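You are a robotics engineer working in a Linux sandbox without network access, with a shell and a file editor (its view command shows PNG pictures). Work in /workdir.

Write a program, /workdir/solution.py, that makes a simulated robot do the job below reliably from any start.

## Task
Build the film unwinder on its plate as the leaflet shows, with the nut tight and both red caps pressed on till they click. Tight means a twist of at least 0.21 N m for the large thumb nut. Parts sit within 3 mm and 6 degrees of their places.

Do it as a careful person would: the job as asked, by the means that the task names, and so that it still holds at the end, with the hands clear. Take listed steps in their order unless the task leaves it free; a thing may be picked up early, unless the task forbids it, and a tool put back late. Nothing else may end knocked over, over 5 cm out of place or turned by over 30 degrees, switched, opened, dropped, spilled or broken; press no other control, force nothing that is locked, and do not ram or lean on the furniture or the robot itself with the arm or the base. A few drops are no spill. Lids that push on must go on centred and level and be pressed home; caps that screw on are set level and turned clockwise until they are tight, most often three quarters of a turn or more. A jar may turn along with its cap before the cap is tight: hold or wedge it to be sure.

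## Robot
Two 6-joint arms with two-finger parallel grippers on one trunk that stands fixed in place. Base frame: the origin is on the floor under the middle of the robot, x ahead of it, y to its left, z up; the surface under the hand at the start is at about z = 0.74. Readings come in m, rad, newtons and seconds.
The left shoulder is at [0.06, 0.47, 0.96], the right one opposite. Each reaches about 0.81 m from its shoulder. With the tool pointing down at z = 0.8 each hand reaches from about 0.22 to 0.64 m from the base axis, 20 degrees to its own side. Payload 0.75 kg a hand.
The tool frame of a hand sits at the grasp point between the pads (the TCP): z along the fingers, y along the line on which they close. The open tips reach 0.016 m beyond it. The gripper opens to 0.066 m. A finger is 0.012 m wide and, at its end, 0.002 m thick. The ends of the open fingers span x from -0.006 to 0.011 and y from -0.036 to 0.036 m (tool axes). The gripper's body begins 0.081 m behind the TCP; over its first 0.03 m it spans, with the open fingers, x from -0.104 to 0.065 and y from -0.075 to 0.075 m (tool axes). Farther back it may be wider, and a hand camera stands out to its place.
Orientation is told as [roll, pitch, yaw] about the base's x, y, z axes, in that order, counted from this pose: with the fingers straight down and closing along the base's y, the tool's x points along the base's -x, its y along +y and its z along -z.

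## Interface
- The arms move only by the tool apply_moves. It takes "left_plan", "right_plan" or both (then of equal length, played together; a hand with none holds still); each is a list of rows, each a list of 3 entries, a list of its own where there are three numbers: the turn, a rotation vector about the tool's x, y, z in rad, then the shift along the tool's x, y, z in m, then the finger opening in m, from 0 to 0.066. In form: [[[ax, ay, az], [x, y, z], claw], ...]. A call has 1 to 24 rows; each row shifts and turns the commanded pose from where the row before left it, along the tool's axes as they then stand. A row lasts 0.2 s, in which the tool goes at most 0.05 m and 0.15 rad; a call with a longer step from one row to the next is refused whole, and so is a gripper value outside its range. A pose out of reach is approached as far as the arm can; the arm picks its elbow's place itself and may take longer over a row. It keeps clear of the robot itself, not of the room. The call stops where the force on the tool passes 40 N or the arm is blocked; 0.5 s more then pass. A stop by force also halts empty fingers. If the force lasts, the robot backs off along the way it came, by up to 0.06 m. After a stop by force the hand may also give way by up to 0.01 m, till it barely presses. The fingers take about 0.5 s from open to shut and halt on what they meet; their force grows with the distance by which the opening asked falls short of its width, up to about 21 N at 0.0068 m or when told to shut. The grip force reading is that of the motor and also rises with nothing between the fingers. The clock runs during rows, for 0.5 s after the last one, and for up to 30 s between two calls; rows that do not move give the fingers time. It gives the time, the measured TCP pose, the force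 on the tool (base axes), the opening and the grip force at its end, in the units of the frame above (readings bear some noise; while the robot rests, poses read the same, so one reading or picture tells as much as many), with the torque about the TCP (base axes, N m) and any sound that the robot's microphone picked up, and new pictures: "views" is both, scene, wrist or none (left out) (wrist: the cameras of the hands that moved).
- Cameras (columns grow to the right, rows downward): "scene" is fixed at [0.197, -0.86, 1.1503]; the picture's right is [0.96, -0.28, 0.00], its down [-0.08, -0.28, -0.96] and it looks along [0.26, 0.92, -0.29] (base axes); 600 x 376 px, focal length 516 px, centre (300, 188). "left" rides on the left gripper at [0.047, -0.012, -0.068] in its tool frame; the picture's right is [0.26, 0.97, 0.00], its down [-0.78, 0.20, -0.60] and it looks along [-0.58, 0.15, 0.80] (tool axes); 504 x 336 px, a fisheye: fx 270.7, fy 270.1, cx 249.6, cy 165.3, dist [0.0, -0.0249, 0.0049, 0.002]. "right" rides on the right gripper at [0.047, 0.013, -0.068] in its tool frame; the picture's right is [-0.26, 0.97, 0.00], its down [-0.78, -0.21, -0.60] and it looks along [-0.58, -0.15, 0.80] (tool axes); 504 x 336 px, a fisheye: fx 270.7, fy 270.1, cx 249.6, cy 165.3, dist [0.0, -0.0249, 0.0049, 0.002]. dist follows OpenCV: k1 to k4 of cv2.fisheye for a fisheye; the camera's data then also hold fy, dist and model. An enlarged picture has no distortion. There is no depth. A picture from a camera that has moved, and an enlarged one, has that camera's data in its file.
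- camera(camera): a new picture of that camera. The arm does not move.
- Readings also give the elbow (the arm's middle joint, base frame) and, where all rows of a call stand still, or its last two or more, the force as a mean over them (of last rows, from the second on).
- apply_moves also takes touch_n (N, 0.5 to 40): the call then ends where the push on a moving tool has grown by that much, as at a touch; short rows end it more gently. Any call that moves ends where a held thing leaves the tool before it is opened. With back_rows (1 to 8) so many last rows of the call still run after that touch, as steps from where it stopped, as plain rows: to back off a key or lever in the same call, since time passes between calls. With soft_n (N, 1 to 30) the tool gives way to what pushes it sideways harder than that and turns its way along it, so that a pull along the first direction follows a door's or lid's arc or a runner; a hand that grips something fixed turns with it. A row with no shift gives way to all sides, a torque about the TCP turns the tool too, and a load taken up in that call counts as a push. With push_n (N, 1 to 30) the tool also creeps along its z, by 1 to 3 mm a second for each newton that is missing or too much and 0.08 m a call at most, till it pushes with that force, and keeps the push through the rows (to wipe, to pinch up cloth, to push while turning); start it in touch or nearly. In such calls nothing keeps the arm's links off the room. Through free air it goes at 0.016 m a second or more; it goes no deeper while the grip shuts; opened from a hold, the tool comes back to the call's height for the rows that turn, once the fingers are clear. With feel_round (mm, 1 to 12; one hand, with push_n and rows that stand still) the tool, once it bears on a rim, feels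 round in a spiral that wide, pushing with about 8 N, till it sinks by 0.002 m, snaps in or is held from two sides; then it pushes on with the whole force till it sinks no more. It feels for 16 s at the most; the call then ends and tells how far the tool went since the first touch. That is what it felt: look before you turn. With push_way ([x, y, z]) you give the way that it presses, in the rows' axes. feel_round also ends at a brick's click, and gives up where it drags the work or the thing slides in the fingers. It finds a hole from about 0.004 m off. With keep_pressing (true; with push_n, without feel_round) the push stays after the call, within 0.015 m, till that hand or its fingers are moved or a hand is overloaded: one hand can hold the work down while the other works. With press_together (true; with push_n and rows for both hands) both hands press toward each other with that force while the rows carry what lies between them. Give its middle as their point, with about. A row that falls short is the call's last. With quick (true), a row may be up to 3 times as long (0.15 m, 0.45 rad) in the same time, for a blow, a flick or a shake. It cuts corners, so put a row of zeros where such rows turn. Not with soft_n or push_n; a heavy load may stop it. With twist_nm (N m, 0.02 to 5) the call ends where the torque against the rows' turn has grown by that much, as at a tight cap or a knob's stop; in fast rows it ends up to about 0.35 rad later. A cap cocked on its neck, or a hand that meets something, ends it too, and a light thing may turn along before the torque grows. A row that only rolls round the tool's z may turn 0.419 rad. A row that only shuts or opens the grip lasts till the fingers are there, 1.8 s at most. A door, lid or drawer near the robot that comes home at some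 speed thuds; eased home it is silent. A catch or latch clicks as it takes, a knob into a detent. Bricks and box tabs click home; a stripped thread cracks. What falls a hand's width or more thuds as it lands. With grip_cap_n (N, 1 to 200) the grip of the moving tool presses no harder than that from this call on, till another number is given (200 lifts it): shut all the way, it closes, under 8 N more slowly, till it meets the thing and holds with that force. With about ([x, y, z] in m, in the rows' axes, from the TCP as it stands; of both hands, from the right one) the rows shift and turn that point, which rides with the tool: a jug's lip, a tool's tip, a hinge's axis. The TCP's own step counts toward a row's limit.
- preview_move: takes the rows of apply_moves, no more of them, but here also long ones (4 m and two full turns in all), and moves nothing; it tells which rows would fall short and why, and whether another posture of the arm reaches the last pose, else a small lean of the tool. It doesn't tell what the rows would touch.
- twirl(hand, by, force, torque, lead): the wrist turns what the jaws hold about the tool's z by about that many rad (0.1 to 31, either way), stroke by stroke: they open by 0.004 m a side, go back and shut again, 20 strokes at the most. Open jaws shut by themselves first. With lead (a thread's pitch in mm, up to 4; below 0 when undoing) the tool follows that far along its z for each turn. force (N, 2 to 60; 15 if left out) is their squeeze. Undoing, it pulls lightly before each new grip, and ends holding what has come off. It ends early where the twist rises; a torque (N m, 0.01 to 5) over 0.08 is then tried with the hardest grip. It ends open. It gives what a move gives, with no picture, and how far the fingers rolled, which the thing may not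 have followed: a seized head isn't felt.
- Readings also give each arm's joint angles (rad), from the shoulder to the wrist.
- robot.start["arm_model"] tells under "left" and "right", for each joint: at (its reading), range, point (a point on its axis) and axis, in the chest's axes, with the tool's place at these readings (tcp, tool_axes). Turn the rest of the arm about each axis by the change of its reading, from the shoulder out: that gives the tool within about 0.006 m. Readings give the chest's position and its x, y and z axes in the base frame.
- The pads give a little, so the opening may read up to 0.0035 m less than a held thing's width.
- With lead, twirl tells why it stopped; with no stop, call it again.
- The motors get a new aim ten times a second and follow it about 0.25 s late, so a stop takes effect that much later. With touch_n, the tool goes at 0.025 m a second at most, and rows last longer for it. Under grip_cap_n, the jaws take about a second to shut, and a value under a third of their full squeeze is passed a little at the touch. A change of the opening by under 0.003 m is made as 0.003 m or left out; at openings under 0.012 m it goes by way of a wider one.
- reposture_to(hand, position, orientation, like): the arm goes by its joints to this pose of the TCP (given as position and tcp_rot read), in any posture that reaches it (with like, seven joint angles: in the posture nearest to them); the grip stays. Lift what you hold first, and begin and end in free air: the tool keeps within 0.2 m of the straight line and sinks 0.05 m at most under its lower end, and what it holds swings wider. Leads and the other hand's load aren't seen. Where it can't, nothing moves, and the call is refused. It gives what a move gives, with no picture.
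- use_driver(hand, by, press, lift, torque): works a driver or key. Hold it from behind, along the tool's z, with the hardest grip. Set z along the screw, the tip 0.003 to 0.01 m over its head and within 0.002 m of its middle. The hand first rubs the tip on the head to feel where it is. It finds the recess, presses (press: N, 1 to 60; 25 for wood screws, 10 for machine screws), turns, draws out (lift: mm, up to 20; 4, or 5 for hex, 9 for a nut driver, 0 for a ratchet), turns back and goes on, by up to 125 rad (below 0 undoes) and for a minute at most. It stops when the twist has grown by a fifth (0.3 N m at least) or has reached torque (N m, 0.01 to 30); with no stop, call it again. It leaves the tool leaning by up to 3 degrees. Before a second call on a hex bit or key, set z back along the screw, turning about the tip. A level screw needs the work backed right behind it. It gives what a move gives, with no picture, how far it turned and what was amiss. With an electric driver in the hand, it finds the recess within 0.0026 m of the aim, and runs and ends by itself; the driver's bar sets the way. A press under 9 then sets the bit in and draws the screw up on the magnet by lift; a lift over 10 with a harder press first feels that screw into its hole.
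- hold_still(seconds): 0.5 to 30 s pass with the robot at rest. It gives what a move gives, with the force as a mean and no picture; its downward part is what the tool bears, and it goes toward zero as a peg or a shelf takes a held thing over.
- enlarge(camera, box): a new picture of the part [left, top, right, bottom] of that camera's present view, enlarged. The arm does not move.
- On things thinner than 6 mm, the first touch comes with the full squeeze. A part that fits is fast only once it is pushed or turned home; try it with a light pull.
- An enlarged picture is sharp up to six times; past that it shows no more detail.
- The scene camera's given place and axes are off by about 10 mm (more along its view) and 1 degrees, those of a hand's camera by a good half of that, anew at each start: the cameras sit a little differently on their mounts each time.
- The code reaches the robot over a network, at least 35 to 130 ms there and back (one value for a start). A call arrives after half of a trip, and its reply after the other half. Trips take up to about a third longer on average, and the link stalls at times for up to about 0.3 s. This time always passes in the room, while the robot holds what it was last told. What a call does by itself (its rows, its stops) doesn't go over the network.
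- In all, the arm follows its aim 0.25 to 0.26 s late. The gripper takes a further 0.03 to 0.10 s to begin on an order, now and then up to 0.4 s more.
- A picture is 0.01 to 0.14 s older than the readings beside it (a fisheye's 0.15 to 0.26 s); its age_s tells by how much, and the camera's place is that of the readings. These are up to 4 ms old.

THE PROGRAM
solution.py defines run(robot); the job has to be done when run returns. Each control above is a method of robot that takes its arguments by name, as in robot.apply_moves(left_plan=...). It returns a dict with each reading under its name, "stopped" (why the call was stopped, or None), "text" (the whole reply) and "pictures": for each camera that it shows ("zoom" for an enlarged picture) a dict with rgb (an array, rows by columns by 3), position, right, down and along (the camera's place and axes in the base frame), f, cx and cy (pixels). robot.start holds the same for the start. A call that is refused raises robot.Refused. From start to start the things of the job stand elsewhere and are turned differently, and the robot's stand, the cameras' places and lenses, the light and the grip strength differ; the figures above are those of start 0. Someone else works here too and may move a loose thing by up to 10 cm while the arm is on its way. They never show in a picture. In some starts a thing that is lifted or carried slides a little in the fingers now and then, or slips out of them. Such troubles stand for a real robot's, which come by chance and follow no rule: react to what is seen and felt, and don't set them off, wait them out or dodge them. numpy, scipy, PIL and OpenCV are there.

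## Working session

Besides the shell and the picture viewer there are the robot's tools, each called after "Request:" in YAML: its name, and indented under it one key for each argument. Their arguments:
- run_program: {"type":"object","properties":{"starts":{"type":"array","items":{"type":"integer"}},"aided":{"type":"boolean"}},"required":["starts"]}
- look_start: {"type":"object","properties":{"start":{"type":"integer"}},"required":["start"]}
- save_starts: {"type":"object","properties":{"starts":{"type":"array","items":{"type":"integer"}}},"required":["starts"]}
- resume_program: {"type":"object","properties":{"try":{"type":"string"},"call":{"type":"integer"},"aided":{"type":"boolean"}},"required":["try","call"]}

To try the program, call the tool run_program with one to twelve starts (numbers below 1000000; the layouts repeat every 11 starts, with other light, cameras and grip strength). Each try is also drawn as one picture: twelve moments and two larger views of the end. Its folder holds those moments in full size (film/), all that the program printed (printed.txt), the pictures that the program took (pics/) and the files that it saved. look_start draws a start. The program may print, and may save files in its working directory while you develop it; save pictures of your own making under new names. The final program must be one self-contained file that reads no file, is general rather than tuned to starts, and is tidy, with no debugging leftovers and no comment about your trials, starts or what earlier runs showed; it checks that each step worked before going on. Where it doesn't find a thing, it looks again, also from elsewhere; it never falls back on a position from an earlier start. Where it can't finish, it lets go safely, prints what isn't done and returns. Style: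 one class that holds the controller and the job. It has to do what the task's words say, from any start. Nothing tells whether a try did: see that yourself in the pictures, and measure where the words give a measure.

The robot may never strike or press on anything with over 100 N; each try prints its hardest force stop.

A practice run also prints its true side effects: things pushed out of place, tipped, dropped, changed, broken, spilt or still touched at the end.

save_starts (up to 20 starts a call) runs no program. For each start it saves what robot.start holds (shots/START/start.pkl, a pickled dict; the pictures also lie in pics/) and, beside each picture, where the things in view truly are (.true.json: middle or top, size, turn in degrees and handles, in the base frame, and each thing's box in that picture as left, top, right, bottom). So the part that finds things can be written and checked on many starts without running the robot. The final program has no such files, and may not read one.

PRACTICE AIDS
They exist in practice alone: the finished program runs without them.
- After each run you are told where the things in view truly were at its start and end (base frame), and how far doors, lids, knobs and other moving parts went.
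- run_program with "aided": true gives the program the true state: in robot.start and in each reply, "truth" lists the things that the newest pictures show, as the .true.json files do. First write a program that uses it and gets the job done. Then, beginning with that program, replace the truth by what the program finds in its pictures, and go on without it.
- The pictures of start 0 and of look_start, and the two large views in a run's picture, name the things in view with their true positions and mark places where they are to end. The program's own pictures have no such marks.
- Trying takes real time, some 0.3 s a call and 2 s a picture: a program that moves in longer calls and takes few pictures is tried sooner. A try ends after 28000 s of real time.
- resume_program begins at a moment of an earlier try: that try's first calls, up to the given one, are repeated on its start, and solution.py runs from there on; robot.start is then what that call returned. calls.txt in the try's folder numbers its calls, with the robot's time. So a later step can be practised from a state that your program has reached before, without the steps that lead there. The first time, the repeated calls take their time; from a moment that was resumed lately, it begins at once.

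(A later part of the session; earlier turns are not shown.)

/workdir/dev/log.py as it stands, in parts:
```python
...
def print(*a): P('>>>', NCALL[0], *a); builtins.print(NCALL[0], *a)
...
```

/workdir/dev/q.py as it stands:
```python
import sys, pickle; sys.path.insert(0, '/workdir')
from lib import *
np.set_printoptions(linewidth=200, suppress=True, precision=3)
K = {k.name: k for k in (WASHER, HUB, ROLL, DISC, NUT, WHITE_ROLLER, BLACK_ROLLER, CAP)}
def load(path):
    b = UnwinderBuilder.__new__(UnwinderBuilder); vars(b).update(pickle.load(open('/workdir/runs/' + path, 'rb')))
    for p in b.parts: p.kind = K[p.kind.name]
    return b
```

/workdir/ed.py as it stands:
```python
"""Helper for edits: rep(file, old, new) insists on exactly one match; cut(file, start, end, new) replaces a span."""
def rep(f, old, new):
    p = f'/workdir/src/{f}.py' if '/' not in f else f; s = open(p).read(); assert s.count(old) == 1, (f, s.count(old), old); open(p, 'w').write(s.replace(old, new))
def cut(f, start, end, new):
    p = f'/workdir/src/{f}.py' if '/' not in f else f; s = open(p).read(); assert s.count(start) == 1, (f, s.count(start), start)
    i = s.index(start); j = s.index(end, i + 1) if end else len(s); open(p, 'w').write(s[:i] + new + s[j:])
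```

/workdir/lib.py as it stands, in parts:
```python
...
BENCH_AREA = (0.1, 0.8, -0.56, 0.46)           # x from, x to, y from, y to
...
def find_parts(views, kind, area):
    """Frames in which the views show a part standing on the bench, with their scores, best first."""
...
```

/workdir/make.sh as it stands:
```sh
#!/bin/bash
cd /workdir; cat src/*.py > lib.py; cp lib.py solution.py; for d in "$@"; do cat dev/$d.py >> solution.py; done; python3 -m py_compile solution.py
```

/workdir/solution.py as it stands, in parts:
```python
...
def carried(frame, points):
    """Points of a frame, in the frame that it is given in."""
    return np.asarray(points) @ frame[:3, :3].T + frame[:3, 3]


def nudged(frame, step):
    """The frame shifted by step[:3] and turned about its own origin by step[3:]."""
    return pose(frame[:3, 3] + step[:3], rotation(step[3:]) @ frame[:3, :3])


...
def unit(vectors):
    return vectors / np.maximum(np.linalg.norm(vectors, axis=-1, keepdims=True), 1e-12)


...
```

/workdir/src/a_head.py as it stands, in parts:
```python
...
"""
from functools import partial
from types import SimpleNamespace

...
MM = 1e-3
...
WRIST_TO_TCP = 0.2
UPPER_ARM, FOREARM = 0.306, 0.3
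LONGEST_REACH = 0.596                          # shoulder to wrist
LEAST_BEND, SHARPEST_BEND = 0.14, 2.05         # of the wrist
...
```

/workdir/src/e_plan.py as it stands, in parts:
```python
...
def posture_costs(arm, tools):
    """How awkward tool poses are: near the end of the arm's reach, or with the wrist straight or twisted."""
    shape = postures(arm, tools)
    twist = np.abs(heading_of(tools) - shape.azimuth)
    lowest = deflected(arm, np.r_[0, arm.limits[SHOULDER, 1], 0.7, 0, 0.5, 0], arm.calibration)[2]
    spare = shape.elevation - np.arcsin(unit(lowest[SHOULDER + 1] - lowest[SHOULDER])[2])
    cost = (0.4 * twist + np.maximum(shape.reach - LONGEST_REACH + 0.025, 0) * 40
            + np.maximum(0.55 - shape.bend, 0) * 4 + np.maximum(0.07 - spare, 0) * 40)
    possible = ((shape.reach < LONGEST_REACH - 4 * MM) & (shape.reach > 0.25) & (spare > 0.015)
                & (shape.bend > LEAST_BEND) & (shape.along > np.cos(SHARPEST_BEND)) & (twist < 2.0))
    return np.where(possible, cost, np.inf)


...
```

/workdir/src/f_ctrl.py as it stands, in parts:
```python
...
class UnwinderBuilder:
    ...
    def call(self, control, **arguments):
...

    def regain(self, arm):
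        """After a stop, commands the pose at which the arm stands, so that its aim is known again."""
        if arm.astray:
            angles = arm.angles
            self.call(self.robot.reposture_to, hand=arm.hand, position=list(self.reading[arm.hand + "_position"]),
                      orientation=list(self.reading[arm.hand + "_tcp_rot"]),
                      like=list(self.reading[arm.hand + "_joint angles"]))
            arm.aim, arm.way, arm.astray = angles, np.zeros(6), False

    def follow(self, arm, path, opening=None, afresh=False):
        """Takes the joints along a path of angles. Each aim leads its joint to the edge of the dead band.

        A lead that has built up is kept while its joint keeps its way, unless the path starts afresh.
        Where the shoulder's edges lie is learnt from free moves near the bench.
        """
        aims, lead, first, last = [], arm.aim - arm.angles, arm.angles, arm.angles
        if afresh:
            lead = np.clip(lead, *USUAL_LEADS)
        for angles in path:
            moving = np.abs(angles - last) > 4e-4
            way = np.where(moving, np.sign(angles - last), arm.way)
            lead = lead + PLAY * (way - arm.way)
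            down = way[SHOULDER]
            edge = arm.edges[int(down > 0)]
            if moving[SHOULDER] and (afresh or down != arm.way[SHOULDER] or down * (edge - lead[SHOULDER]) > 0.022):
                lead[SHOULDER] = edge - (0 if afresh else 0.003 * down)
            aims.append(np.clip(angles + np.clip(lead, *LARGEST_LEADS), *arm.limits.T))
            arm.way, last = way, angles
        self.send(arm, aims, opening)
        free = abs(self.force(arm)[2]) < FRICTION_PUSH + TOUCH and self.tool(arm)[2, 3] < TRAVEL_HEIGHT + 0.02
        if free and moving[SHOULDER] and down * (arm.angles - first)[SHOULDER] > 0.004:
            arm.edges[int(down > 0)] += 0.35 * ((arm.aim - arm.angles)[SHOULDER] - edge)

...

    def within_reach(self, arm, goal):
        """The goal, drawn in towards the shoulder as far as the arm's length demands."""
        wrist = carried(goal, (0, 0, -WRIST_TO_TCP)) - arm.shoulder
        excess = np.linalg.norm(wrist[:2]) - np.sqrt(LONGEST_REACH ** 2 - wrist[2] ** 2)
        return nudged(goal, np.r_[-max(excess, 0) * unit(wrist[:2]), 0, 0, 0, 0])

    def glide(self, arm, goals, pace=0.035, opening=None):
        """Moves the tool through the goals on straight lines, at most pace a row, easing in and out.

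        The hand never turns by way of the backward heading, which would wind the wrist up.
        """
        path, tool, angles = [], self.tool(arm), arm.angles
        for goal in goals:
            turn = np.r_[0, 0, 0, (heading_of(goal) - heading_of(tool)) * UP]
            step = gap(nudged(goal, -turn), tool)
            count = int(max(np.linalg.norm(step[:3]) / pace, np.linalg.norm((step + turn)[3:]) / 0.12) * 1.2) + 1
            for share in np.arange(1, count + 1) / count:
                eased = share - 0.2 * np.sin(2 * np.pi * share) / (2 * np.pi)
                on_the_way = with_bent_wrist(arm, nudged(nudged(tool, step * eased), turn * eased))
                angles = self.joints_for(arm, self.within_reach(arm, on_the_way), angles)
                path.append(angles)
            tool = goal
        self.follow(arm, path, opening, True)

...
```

```bash
cd /workdir && cat > dev/cands.py <<'E'
import sys; sys.path.insert(0,'/workdir/dev')
from q import *
run, name, lo, hi = sys.argv[1], sys.argv[2], int(sys.argv[3]), int(sys.argv[4])
V = [v for v in pickle.load(open(f'/workdir/runs/{run}/views.pkl', 'rb')) if lo <= v.call <= hi]
for v in V: v.image = np.float32(v.image)
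print([v.call for v in V])
for s, f in find_parts(V, K[name], BENCH_AREA)[:10]: print('%.2f' % s, f[:2, 3])
for v in V: print(v.call, [('%.2f' % s, np.round(f[:2, 3], 3).tolist()) for s, f in find_parts([v], K[name], BENCH_AREA)[:5]])
cv2.imwrite('/workdir/v/a.png', np.vstack([np.hstack([cv2.resize(np.uint8(v.image[..., ::-1]), (720, 400)) for v in V[i:i+2]]) for i in (0, 2)]))
E
python3 dev/cands.py 057_start96008 "white roller" 620 631
```

```text
[622, 625, 628, 631]
0.64 [ 0.532 -0.02 ]
0.50 [0.186 0.308]
0.46 [ 0.428 -0.028]
0.38 [0.464 0.41 ]
0.35 [ 0.53  -0.192]
0.34 [ 0.532 -0.126]
0.30 [0.188 0.268]
0.30 [ 0.192 -0.424]
622 [('0.40', [0.508, -0.192]), ('0.34', [0.528, -0.138]), ('0.30', [0.192, -0.424])]
625 [('0.59', [0.424, -0.028]), ('0.36', [0.53, -0.192]), ('0.34', [0.536, -0.126]), ('0.28', [0.626, -0.254])]
628 [('0.50', [0.186, 0.308]), ('0.30', [0.188, 0.268])]
631 [('0.64', [0.532, -0.02]), ('0.40', [0.43, -0.024]), ('0.38', [0.536, -0.172]), ('0.38', [0.464, 0.41])]
```

View /workdir/v/a.png

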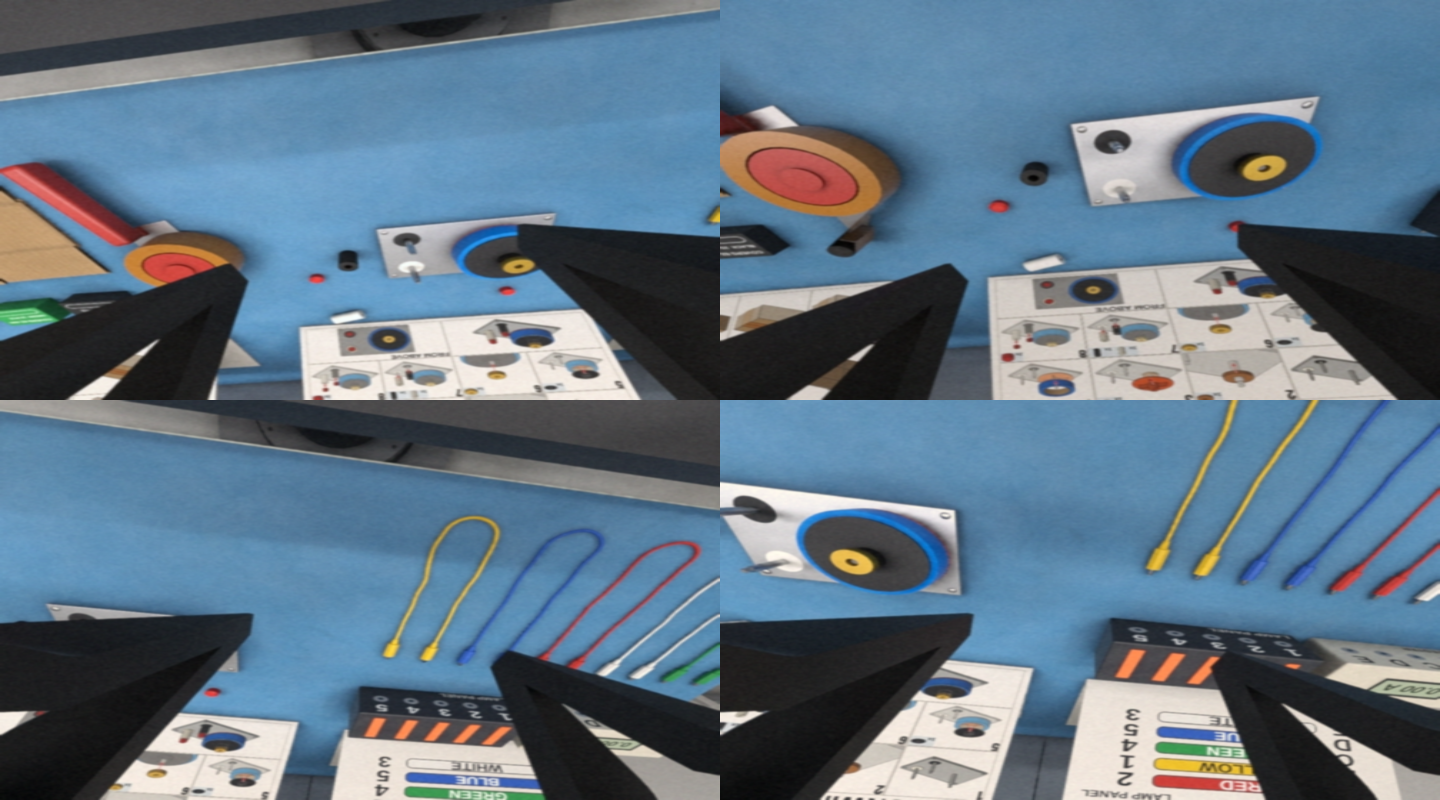

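```bash
cd /workdir && awk '/ADVANCE 40[0-9]/{f=1} f' runs/057_start96010/log.txt | grep "ADVANCE\|>>>\|examine\|plan\|grip\|lower\|put_down" | cut -c1-200 | head -40; for r in 057_start96003 057_start96010; do grep "examine\|plan_right" runs/$r/log.txt | cut -c1-160; done
```

```text
ADVANCE 406 thumb nut
ADVANCE 433 thumb nut
[433-439 t=432] examine  ('thumb nut', 'stance', 1, array([ 487.7, -212.4,  740. ]), '0.61')
[439-439 t=432] plan_righting  ('thumb nut', 'right', [0.07, 0.0, 5.45, 0.6, 2.25, 0.31, -0.26, 0.74])
[444-452 t=445] lower True [-0.3 -0.  -0.1  0.4 -3.   2. ]
[452-453 t=446] grip  width 30.2 force 31.5
[458-464 t=459] lower False [ -0.7  -1.8 -13.9  -3.6   4.3  -1.3]
[454-466 t=462] put_down  
[472-480 t=475] lower True [-0.4 -0.6 -0.3 -0.8  4.9 -2.5]
>>> 481 Mishap: the thumb nut is not held.
ADVANCE 483 thumb nut
ADVANCE 511 thumb nut
[511-517 t=515] examine  ('thumb nut', 'stance', 2, array([ 295.3, -239.9,  738.2]), '0.00')
[517-517 t=515] plan_righting  ('thumb nut', 'right', [-0.08, 0.0, 6.01, 1.65, 2.25, 0.31, -0.26, 0.74])
[522-528 t=528] lower True [-0.9 -1.1 -0.5 -5.   2.8 -0.7]
[529-530 t=530] grip  width 28.4 force 32.6
[534-541 t=541] lower False [  0.4   1.6 -12.9   4.6  -3.1   2.9]
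[531-543 t=544] put_down  
[549-556 t=557] lower True [ 0.3 -0.7  0.5 -2.7 -4.6  1.7]
[556-557 t=558] grip  width 28.4 force 32.5
[561-568 t=570] lower False [  0.3  -0.4 -12.4  -1.8   1.5  -6.8]
[558-570 t=573] put_down  
[576-585 t=589] lower True [-0.2 -1.5  1.  -7.6  3.6 -1.8]
[586-587 t=591] grip  width 28.4 force 32.7
[593-600 t=605] lower False [ -1.3  -0.6 -15.1  -4.    2.1   0.2]
[588-602 t=607] put_down  
ADVANCE 602 thumb nut
[602-607 t=614] examine  ('thumb nut', 'stance', 0, array([ 309.7, -258.3,  741.4]), '0.00')
ADVANCE 607 thumb nut
[607-607 t=614] plan  ('thumb nut', 'right', [0.3, 0.0, 2.21, 2.4, 0.45], None)
[617-624 t=630] lower True [-0.5  0.4  0.5 -2.3  0.4 -2.3]
[624-625 t=632] grip  width 28.9 force 32.6
[632-638 t=646] lower False [ 0.6  0.1 -3.8 -0.   3.  -2. ]
ADVANCE 651 thumb nut
[664-669 t=674] lower True [ 1.1  0.4  1.1  2.3 -6.8  0. ]
[670-671 t=676] grip  width 28.6 force 32.6
[678-679 t=694] grip  width 28.6 force 27.3
[686-687 t=713] grip  width 29.2 force 27.5
[694-695 t=731] grip  width 28.9 force 28.6
[702-703 t=749] grip  width 28.6 force 27.3
[98-104 t=126] examine  ('brake washer', 'stance', 0, array([ 448.9, -147.1,  740.8]), '0.00')
[392-398 t=412] examine  ('thumb nut', 'stance', 2, array([ 644.5, -186.7,  739.2]), '0.00')
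[398-398 t=412] plan_righting  ('thumb nut', 'right', [0.45, 0.0, 12.21, -0.3, 2.25, 0.35, -0.1, 0.74])
[486-491 t=517] examine  ('thumb nut', 'stance', 0, array([ 351. , -101.2,  742.4]), '0.00')
[748-754 t=907] examine  ('white roller', 'stance', 0, array([ 453.5, -318.4,  742.1]), '0.00')
[870-876 t=1033] examine  ('black roller', 'stance', 0, array([548.8,  17.5, 740.3]), '0.00')
[982-988 t=1144] examine  ('red cap', 'stance', 0, array([ 429.7, -228.9,  740.1]), '0.00')
[1090-1096 t=1250] examine  ('red cap', 'stance', 0, array([ 679.7, -131.6,  740.3]), '0.00')
[98-104 t=121] examine  ('brake washer', 'stance', 1, array([293.2, -42.3, 740. ]), '-0.74')
[104-104 t=121] plan_righting  ('brake washer', 'right', [0.07, 0.0, 4.66, 2.4, 2.4, 0.33, -0.06, 0.74])
[162-167 t=187] examine  ('brake washer', 'stance', 0, array([331.7, -58.5, 740.5]), '0.00')
[433-439 t=432] examine  ('thumb nut', 'stance', 1, array([ 487.7, -212.4,  740. ]), '0.61')
[439-439 t=432] plan_righting  ('thumb nut', 'right', [0.07, 0.0, 5.45, 0.6, 2.25, 0.31, -0.26, 0.74])
[511-517 t=515] examine  ('thumb nut', 'stance', 2, array([ 295.3, -239.9,  738.2]), '0.00')
[517-517 t=515] plan_righting  ('thumb nut', 'right', [-0.08, 0.0, 6.01, 1.65, 2.25, 0.31, -0.26, 0.74])
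[602-607 t=614] examine  ('thumb nut', 'stance', 0, array([ 309.7, -258.3,  741.4]), '0.00')
[855-861 t=984] examine  ('white roller', 'stance', 1, array([358.9, -80. , 740. ]), '2.41')
[861-861 t=984] plan_righting  ('white roller', 'left', [0.3, 0.0, 5.26, -0.75, -2.4, 0.33, 0.02, 0.74])
[924-929 t=1061] examine  ('white roller', 'stance', 0, array([335.1,  19.6, 742.1]), '0.00')
[1040-1046 t=1177] examine  ('black roller', 'stance', 0, array([ 359.6, -144.1,  741.4]), '0.00')
[1153-1159 t=1284] examine  ('red cap', 'stance', 0, array([ 593. , -122.7,  741.3]), '0.00')
[1253-1259 t=1376] examine  ('red cap', 'stance', 1, array([ 620.3, -171.8,  740. ]), '-1.94')
[1259-1259 t=1376] plan_righting  ('red cap', 'right', [0.67, 0.0, 84.36, 1.2, 2.25, 0.33, -0.2, 0.74])
[1315-1320 t=1444] examine  ('red cap', 'stance', 0, array([ 330.3, -199.5,  741.1]), '0.00')
```

```bash
cd /workdir && python3 - <<'E'
from ed import *
rep('src/a_head.py', 'LONGEST_REACH = 0.596                          # shoulder to wrist', 'SHORTEST_REACH, LONGEST_REACH = 0.23, 0.596    # shoulder to wrist')
rep('src/a_head.py', 'from functools import partial\n', 'from contextlib import suppress\nfrom functools import partial\n')
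rep('src/e_plan.py', '''    possible = ((shape.reach < LONGEST_REACH - 4 * MM) & (shape.reach > 0.25) & (spare > 0.015)
''', '''    possible = ((shape.reach < LONGEST_REACH - 4 * MM) & (shape.reach > SHORTEST_REACH + 0.02) & (spare > 0.015)
''')
cut('src/f_ctrl.py', '    def within_reach(self, arm, goal):', '    def glide(', '''    def within_reach(self, arm, goal):
        """The goal, moved towards the shoulder or away from it as far as the arm's length demands."""
        wrist = carried(goal, (0, 0, -WRIST_TO_TCP)) - arm.shoulder
        bounds = np.sqrt(np.maximum(np.square([SHORTEST_REACH, LONGEST_REACH]) - wrist[2] ** 2, 0))
        out = np.linalg.norm(wrist[:2])
        return nudged(goal, np.r_[(np.clip(out, *bounds) - out) * unit(wrist[:2]), 0, 0, 0, 0])

''')
cut('src/f_ctrl.py', '    def regain(self, arm):', '    def follow(', '''    def regain(self, arm):
        """After a stop, commands the pose at which the arm stands, if it may, so that its aim is known again."""
        if not arm.astray:
            return
        angles = arm.angles
        with suppress(Mishap):
            self.call(self.robot.reposture_to, hand=arm.hand, position=list(self.reading[arm.hand + "_position"]),
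                      orientation=list(self.reading[arm.hand + "_tcp_rot"]),
                      like=list(self.reading[arm.hand + "_joint angles"]))
            arm.aim, arm.way, arm.astray = angles, np.zeros(6), False

''')
E
./make.sh; awk 'length>120' solution.py; python3 -m pyflakes solution.py 2>&1 | head; python3 - <<'E'
import re,glob
q=[]
for f in glob.glob('/workdir/runs/0[345]*/log.txt'):
    if '057_start96008' in f or '056_start96001' in f: continue
    q+=[(float(m),f) for m in re.findall(r'q3 ([\d.]+)', open(f).read())]
q.sort(); print(len(q), q[-12:])
E
cat src/c_edges.py
```

```text
python3.13: No module named pyflakes
5524 [(2.29, '/workdir/runs/040_start73001/log.txt'), (2.29, '/workdir/runs/041_start73001/log.txt'), (2.29, '/workdir/runs/054_start96001/log.txt'), (2.29, '/workdir/runs/054_start96001/log.txt'), (2.3, '/workdir/runs/054_start96001/log.txt'), (2.3, '/workdir/runs/054_start96001/log.txt'), (2.31, '/workdir/runs/054_start96001/log.txt'), (2.32, '/workdir/runs/032_start2002/log.txt'), (2.4, '/workdir/runs/056_start96007/log.txt'), (2.44, '/workdir/runs/057_start96010/log.txt'), (2.44, '/workdir/runs/057_start96010/log.txt'), (2.47, '/workdir/runs/055_start96001/log.txt')]

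# ------------------------------------------------------------------------------------ fitting models to edges

def project(view, points):
    local = carried(inverse(view.camera), points)
    return local[..., :2] / np.maximum(local[..., 2:], 1e-4) * view.focal + view.centre


def sample(image, pixels, outside=0):
    grid = np.float32(pixels - 0.5)
    return cv2.remap(image, grid[..., 0], grid[..., 1], cv2.INTER_LINEAR, borderValue=outside)


def brightness(colour):
    return (colour[..., 0] + colour[..., 1] + colour[..., 2]) / 3


def blueness(colour):
    return (colour[..., 2] - colour[..., 0]) / (brightness(colour) + 20)


def tinted(colours, tints, loosely=False):
    """Which colours lie in one of the boxes; taken loosely, they may also be in shade or pale with glare."""
    hue, saturation, value = np.moveaxis(cv2.cvtColor(np.float32(colours) / 255, cv2.COLOR_RGB2HSV), 2, 0)
    hue = (hue + 60) % 360 - 60
    boxes = [np.multiply(box, (1, 1, 0.15, 1, 0.4, 1)) + (-5, 5, 0, 0, 0, 0) for box in tints] if loosely else tints
    return np.any([(box[0] <= hue) & (hue <= box[1]) & (box[2] <= saturation) & (saturation <= box[3])
                   & (box[4] <= value) & (value <= box[5] + 0.01) for box in boxes], axis=0)


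def line_edge(start, end, outward, count, test):
    """An edge is its sample points, their tangents, their outward sides and a test of the colours across it."""
    start, end = np.asarray(start, float), np.asarray(end, float)
    points = start + (end - start) * (np.arange(count)[:, None] + 0.5) / count
    return points, np.tile(unit(end - start), (count, 1)), np.tile(np.asarray(outward, float), (count, 1)), test


def arc_edge(middle, radius, count, test, first=0.0, last=2 * np.pi):
    angles = first + (last - first) * (np.arange(count) + 0.5) / count
    outward = np.c_[np.cos(angles), np.sin(angles), np.zeros(count)]
    return np.asarray(middle) + radius * outward, np.cross(UP, outward), outward, test


def facing_arc(middle, radius, eye):
    """First and last angle of the side of an upright cylinder that faces the eye."""
    towards = eye[:2] - np.asarray(middle)[:2]
    half = np.arccos(min(radius / max(np.linalg.norm(towards), 1e-9), 1.0))
    return bearing(towards) - half, bearing(towards) + half


def flank_edges(middle, radius, low, high, eye, count, test):
    """The two outlines of an upright cylinder."""
    first, last = facing_arc(middle, radius, eye)
    edges = []
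    for angle in (first, last) if last - first > 1 else ():
        outward = np.array([np.cos(angle), np.sin(angle), 0])
        foot = np.r_[middle[:2], 0] + radius * outward
        edges.append(line_edge(foot + low * UP, foot + high * UP, outward, count, test))
    return edges


def plate_edges(eye, black_side):
    """The plate's outline and, once it is known which way round it lies, its marks and the posts' flanks."""
    def outline(inner, outer):
        return (blueness(inner) < 0.22) & (brightness(inner) > 50) & (blueness(outer) > blueness(inner) + 0.22)

    def darker(inner, outer):
        return (brightness(inner) < 0.8 * brightness(outer)) & (np.abs(blueness(outer)) < 0.22)

    def lighter(inner, outer):
        ratio = brightness(outer) / (brightness(inner) + 1)
        return (ratio < 0.96) & (ratio > 0.5) & (np.abs(blueness(outer)) < 0.22)

    edges = []
    for axis, sign in ((0, -1), (0, 1), (1, -1), (1, 1)):
        outward, along = sign * np.eye(3)[axis], PLATE_HALF[1 - axis] * np.eye(3)[1 - axis]
        bevel = 1.7 * MM if eye @ outward > PLATE_HALF[axis] else 0.55 * MM
        middle = outward * PLATE_HALF[axis] - bevel * UP
        edges.append(line_edge(middle - along, middle + along, outward, 36 - 12 * axis, outline))
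    if black_side is not None:
        for side, at in enumerate(POSTS_AT):
            edges.append(arc_edge((*at, 0), MARK_RADIUS, 36, darker if side == black_side else lighter))
            edges += flank_edges(at, 3.95 * MM, 3 * MM, 42 * MM, eye, 8, darker)
        edges += flank_edges(SPINDLE_AT, 5.95 * MM, 3 * MM, 47 * MM, eye, 14, darker)
    return edges


def finger_edges(opening):
    def outline(inner, outer):
        return (brightness(inner) < 80) & (brightness(outer) > brightness(inner) + 25)

    edges, length = [], 28 * MM
    for side in (-1, 1):
        back, front = (np.array([x, side * opening / 2, TIP_Z]) for x in TIP_X)
        corner = front + (0, side * TIP_THICKNESS, 0)
        edges += [line_edge(back + (MM, 0, 0), front - (MM, 0, 0), (0, -0.3 * side, 1), 10, outline),
                  line_edge(back, back + length * np.array([-SPREAD_BACK, side * SPREAD_IN, -1]),
                            (-0.3, -side, 0), 20, outline),
                  line_edge(corner, corner + length * np.array([SPREAD_FRONT, side * SPREAD_OUT, -1]),
                            (1, 0.3 * side, 0.5), 20, outline)]
    return edges


def part_edges(kind, eye, strict):
    """A part's outline and bore; unless strict, also the edges that lie between two of its own faces."""
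    def own(colours, tints, loosely):
        return tinted(colours, tints, loosely) | (tints is BRASS) & (colours[..., 1] > BLOWN_OUT)

    def outline(inner, outer):
        lighter = (kind.tints is BLACK) & (brightness(outer) > 2 * brightness(inner) + 25)
        alike = own(outer, kind.tints, False) & ~lighter
        return own(inner, kind.tints, not strict) & ~(strict & alike)

    def bore(inner, outer):
        return own(outer, CARD if kind is ROLL else kind.tints, not strict) & (
            ~tinted(inner, kind.tints + CARD) | (brightness(inner) < (0.8 if strict else 1.0) * brightness(outer)))

    def core(inner, outer):
        return tinted(inner, CARD) & ~tinted(outer, CARD)

    edges = [arc_edge((0, 0, height), radius, 48, core) for radius, height in kind.rims]
    if kind.bore and eye[2] > kind.height:
        edges.append(arc_edge((0, 0, kind.height), kind.bore, 32, bore))
    for radius, low, high in kind.solid:
        first, last = facing_arc((0, 0), radius, eye)
        if kind.smooth and high - low > MM and low == 0:
            edges += [arc_edge((0, 0, high), radius, 32, outline, last, first + 2 * np.pi),
                      arc_edge((0, 0, low), radius, 24, outline, first, last)]
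            if high - low > 5 * MM:
                count = int(2 + (high - low) / (3 * MM))
                edges += flank_edges((0, 0), radius, low + MM, high - MM, eye, count, outline)
                edges += [] if strict else [arc_edge((0, 0, high), radius, 24, outline, first, last)]
        elif not strict or not kind.smooth:
            edges.append(arc_edge((0, 0, high), radius, 40, outline))
    shown = [~behind_part(kind, eye, points, -0.3 * MM) for points, *_ in edges]
    return [(points[keep], tangents[keep], outward[keep], test)
            for (points, tangents, outward, test), keep in zip(edges, shown) if keep.any()]


def behind_part(kind, eye, points, margin, bore=0):
    """Which points a part hides from the eye, all in the part's frame; with bore, not those seen in its mouth."""
    hidden = np.any([behind_cylinder(eye, points, radius + margin, low - margin, high + margin)
                     for radius, low, high in kind.solid], axis=0)
    return hidden & ~behind_cylinder(eye, points, bore - margin, kind.height - MM, kind.height) if bore else hidden


def behind_placed_part(view, kind, frame, points, margin):
    """Which points a part with this frame hides in a view."""
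    to_part = inverse(frame)
    return behind_part(kind, carried(to_part, view.camera[:3, 3]), carried(to_part, points), margin)


def behind_fingers(view, points, margin=0.7 * MM):
    """Which points the camera's own fingers hide."""
    shape = points.shape[:-1]
    to_tool = inverse(view.tool)
    eye = carried(to_tool, view.camera[:3, 3])
    rays = carried(to_tool, points.reshape(-1, 3)) - eye
    hidden = np.zeros(len(rays), bool)
    for side in (-1, 1):
        half = view.opening / 2
        faces = np.array([(0, 0, 1, TIP_Z), (0, 0, -1, 0.085),
                          (1, 0, SPREAD_FRONT, TIP_X[1] + SPREAD_FRONT * TIP_Z),
                          (-1, 0, SPREAD_BACK, SPREAD_BACK * TIP_Z - TIP_X[0]),
                          (0, side, SPREAD_OUT, half + TIP_THICKNESS + SPREAD_OUT * TIP_Z),
                          (0, -side, -SPREAD_IN, -half - SPREAD_IN * TIP_Z)])
        closing = rays @ faces[:, :3].T
        crossing = (faces[:, 3] + margin - faces[:, :3] @ eye) / np.where(closing == 0, 1e-12, closing)
        enter = np.where(closing < 0, crossing, 0).max(axis=1)
        hidden |= enter < np.minimum(np.where(closing >= 0, crossing, 1).min(axis=1), 1)
    return hidden.reshape(shape)


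def behind_cylinder(eye, points, radius, low, high):
    """Which points an upright cylinder about the origin hides from the eye."""
    rays = points - eye
    square = np.maximum((rays[..., :2] ** 2).sum(axis=-1), 1e-12)
    nearest = -(rays[..., :2] @ eye[:2]) / square
    inside = nearest ** 2 - (eye[:2] @ eye[:2] - radius ** 2) / square
    half = np.sqrt(np.maximum(inside, 0))
    rise = np.where(rays[..., 2] == 0, 1e-12, rays[..., 2])
    levels = np.array([(low - eye[2]) / rise, (high - eye[2]) / rise])
    enter = np.maximum(np.maximum(nearest - half, levels.min(axis=0)), 0)
    return (inside > 0) & (enter < np.minimum(np.minimum(nearest + half, levels.max(axis=0)), 1))


def match_edges(view, frame, edges, span, hidden):
    """Searches across each visible sample of the edges, span pixels either way, for the edge in the picture."""
    matches, offsets = [], np.arange(-span, span + 1)
    for local, tangents, outward, test in edges:
        points = carried(frame, local)
        pixels = project(view, points)
        normals = unit(project(view, carried(frame, local + 1e-4 * tangents)) - pixels)[:, ::-1] * (1, -1)
        outwards = project(view, carried(frame, local + 1e-4 * outward)) - pixels
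        normals *= np.where((normals * outwards).sum(axis=1) < 0, -1, 1)[:, None]
        visible = (pixels > 4).all(axis=1) & (pixels < np.array(view.image.shape[1::-1]) - 4).all(axis=1)
        visible &= ~hidden(points)
        if not visible.any():
            continue
        local, pixels, normals = local[visible], pixels[visible], normals[visible]
        probes = pixels[:, None] + normals[:, None] * np.arange(-span - 3, span + 4)[:, None]
        colours = sample(view.image, np.clip(probes, 0.5, np.array(view.image.shape[1::-1]) - 0.5))
        contrast = np.linalg.norm(colours[:, 2:] - colours[:, :-2], axis=2)
        before, here, after = contrast[:, 1:-3], contrast[:, 2:-2], contrast[:, 3:-1]
        merit = here * ((here >= before) & (here >= after) & test(colours[:, :-6], colours[:, 6:]))
        merit *= np.exp(-0.5 * (offsets / (0.8 * span)) ** 2)
        best = (np.arange(len(local)), merit.argmax(axis=1))
        fraction = 0.5 * (before - after)[best] / np.minimum((before + after - 2 * here)[best], -1e-6)
        matches.append((local, pixels + normals * (offsets[best[1]] + fraction)[:, None], normals, merit[best] > 4))
    if not matches:
        return np.zeros((0, 3)), np.zeros((0, 2)), np.zeros((0, 2)), np.zeros(0, bool)
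    return [np.concatenate(column) for column in zip(*matches)]


def fit_model(view, edges_for, guess, spread, spans, hidden):
    """Moves a rigid model from its guessed frame onto the picture's edges, coarse to fine.

    Gives the frame, what the picture tells of it (inverse covariance), and how many and what share of the
    visible samples lie on an edge.
    """
    frame, prior = guess, np.diag(1 / np.square(spread))
    fit = SimpleNamespace(frame=guess, information=np.zeros((6, 6)), count=0, share=0.0)
    for span in spans:
        eye = carried(inverse(frame), view.camera[:3, 3])
        local, pixels, normals, found = match_edges(view, frame, edges_for(eye), span, hidden)
        if found.sum() < 8:
            return SimpleNamespace(frame=guess, information=np.zeros((6, 6)), count=0, share=0.0)
        local, pixels, normals = local[found], pixels[found], normals[found]
        for scale in np.maximum(span / np.array([2, 3, 5, 7, 7]), 0.5):
            misses, matrix = slope(lambda step: ((project(view, carried(nudged(frame, step), local)) - pixels)
                                                 * normals).sum(axis=1), np.zeros(6))
            weighted = matrix.T / (scale ** 2 + misses ** 2) / 4
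            fit.information = weighted @ matrix
            frame = nudged(frame, np.linalg.solve(fit.information + prior,
                                                  prior @ gap(guess, frame) - weighted @ misses))
        fit.frame, fit.count = frame, int((np.abs(misses) < max(1.2, view.focal / 500)).sum())
        fit.share = fit.count / len(found)
    return fit


def fit_part(view, kind, guess, spread, span, hidden):
    """Fits a part that may lie up to span, in metres, from where it is guessed to be.

    Without a span the guess is taken to be close, and all the part's edges are used from the start.
    """
    scale = view.focal / np.linalg.norm(guess[:3, 3] - view.camera[:3, 3])
    spans = [int(each) for each in (span or 1.5 * MM) * scale * 0.5 ** np.array([0, 0, 1, 2, 3, 4]) if each > 5] + [5]
    rough = fit_model(view, lambda eye: part_edges(kind, eye, span > 0), guess, spread, spans, hidden)
    return fit_model(view, lambda eye: part_edges(kind, eye, False), rough.frame, spread, (4, 3), hidden)
```

```bash
cd /workdir && ./make.sh && ls dev/resume.txt 2>&1; grep -c "DROP\|pickle\|open(" solution.py; cp solution.py bak/final_058.py; rm -rf bak/src_058; cp -r src bak/src_058; wc -l solution.py
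```

```text
ls: cannot access 'dev/resume.txt': No such file or directory
0
1779 solution.py
```

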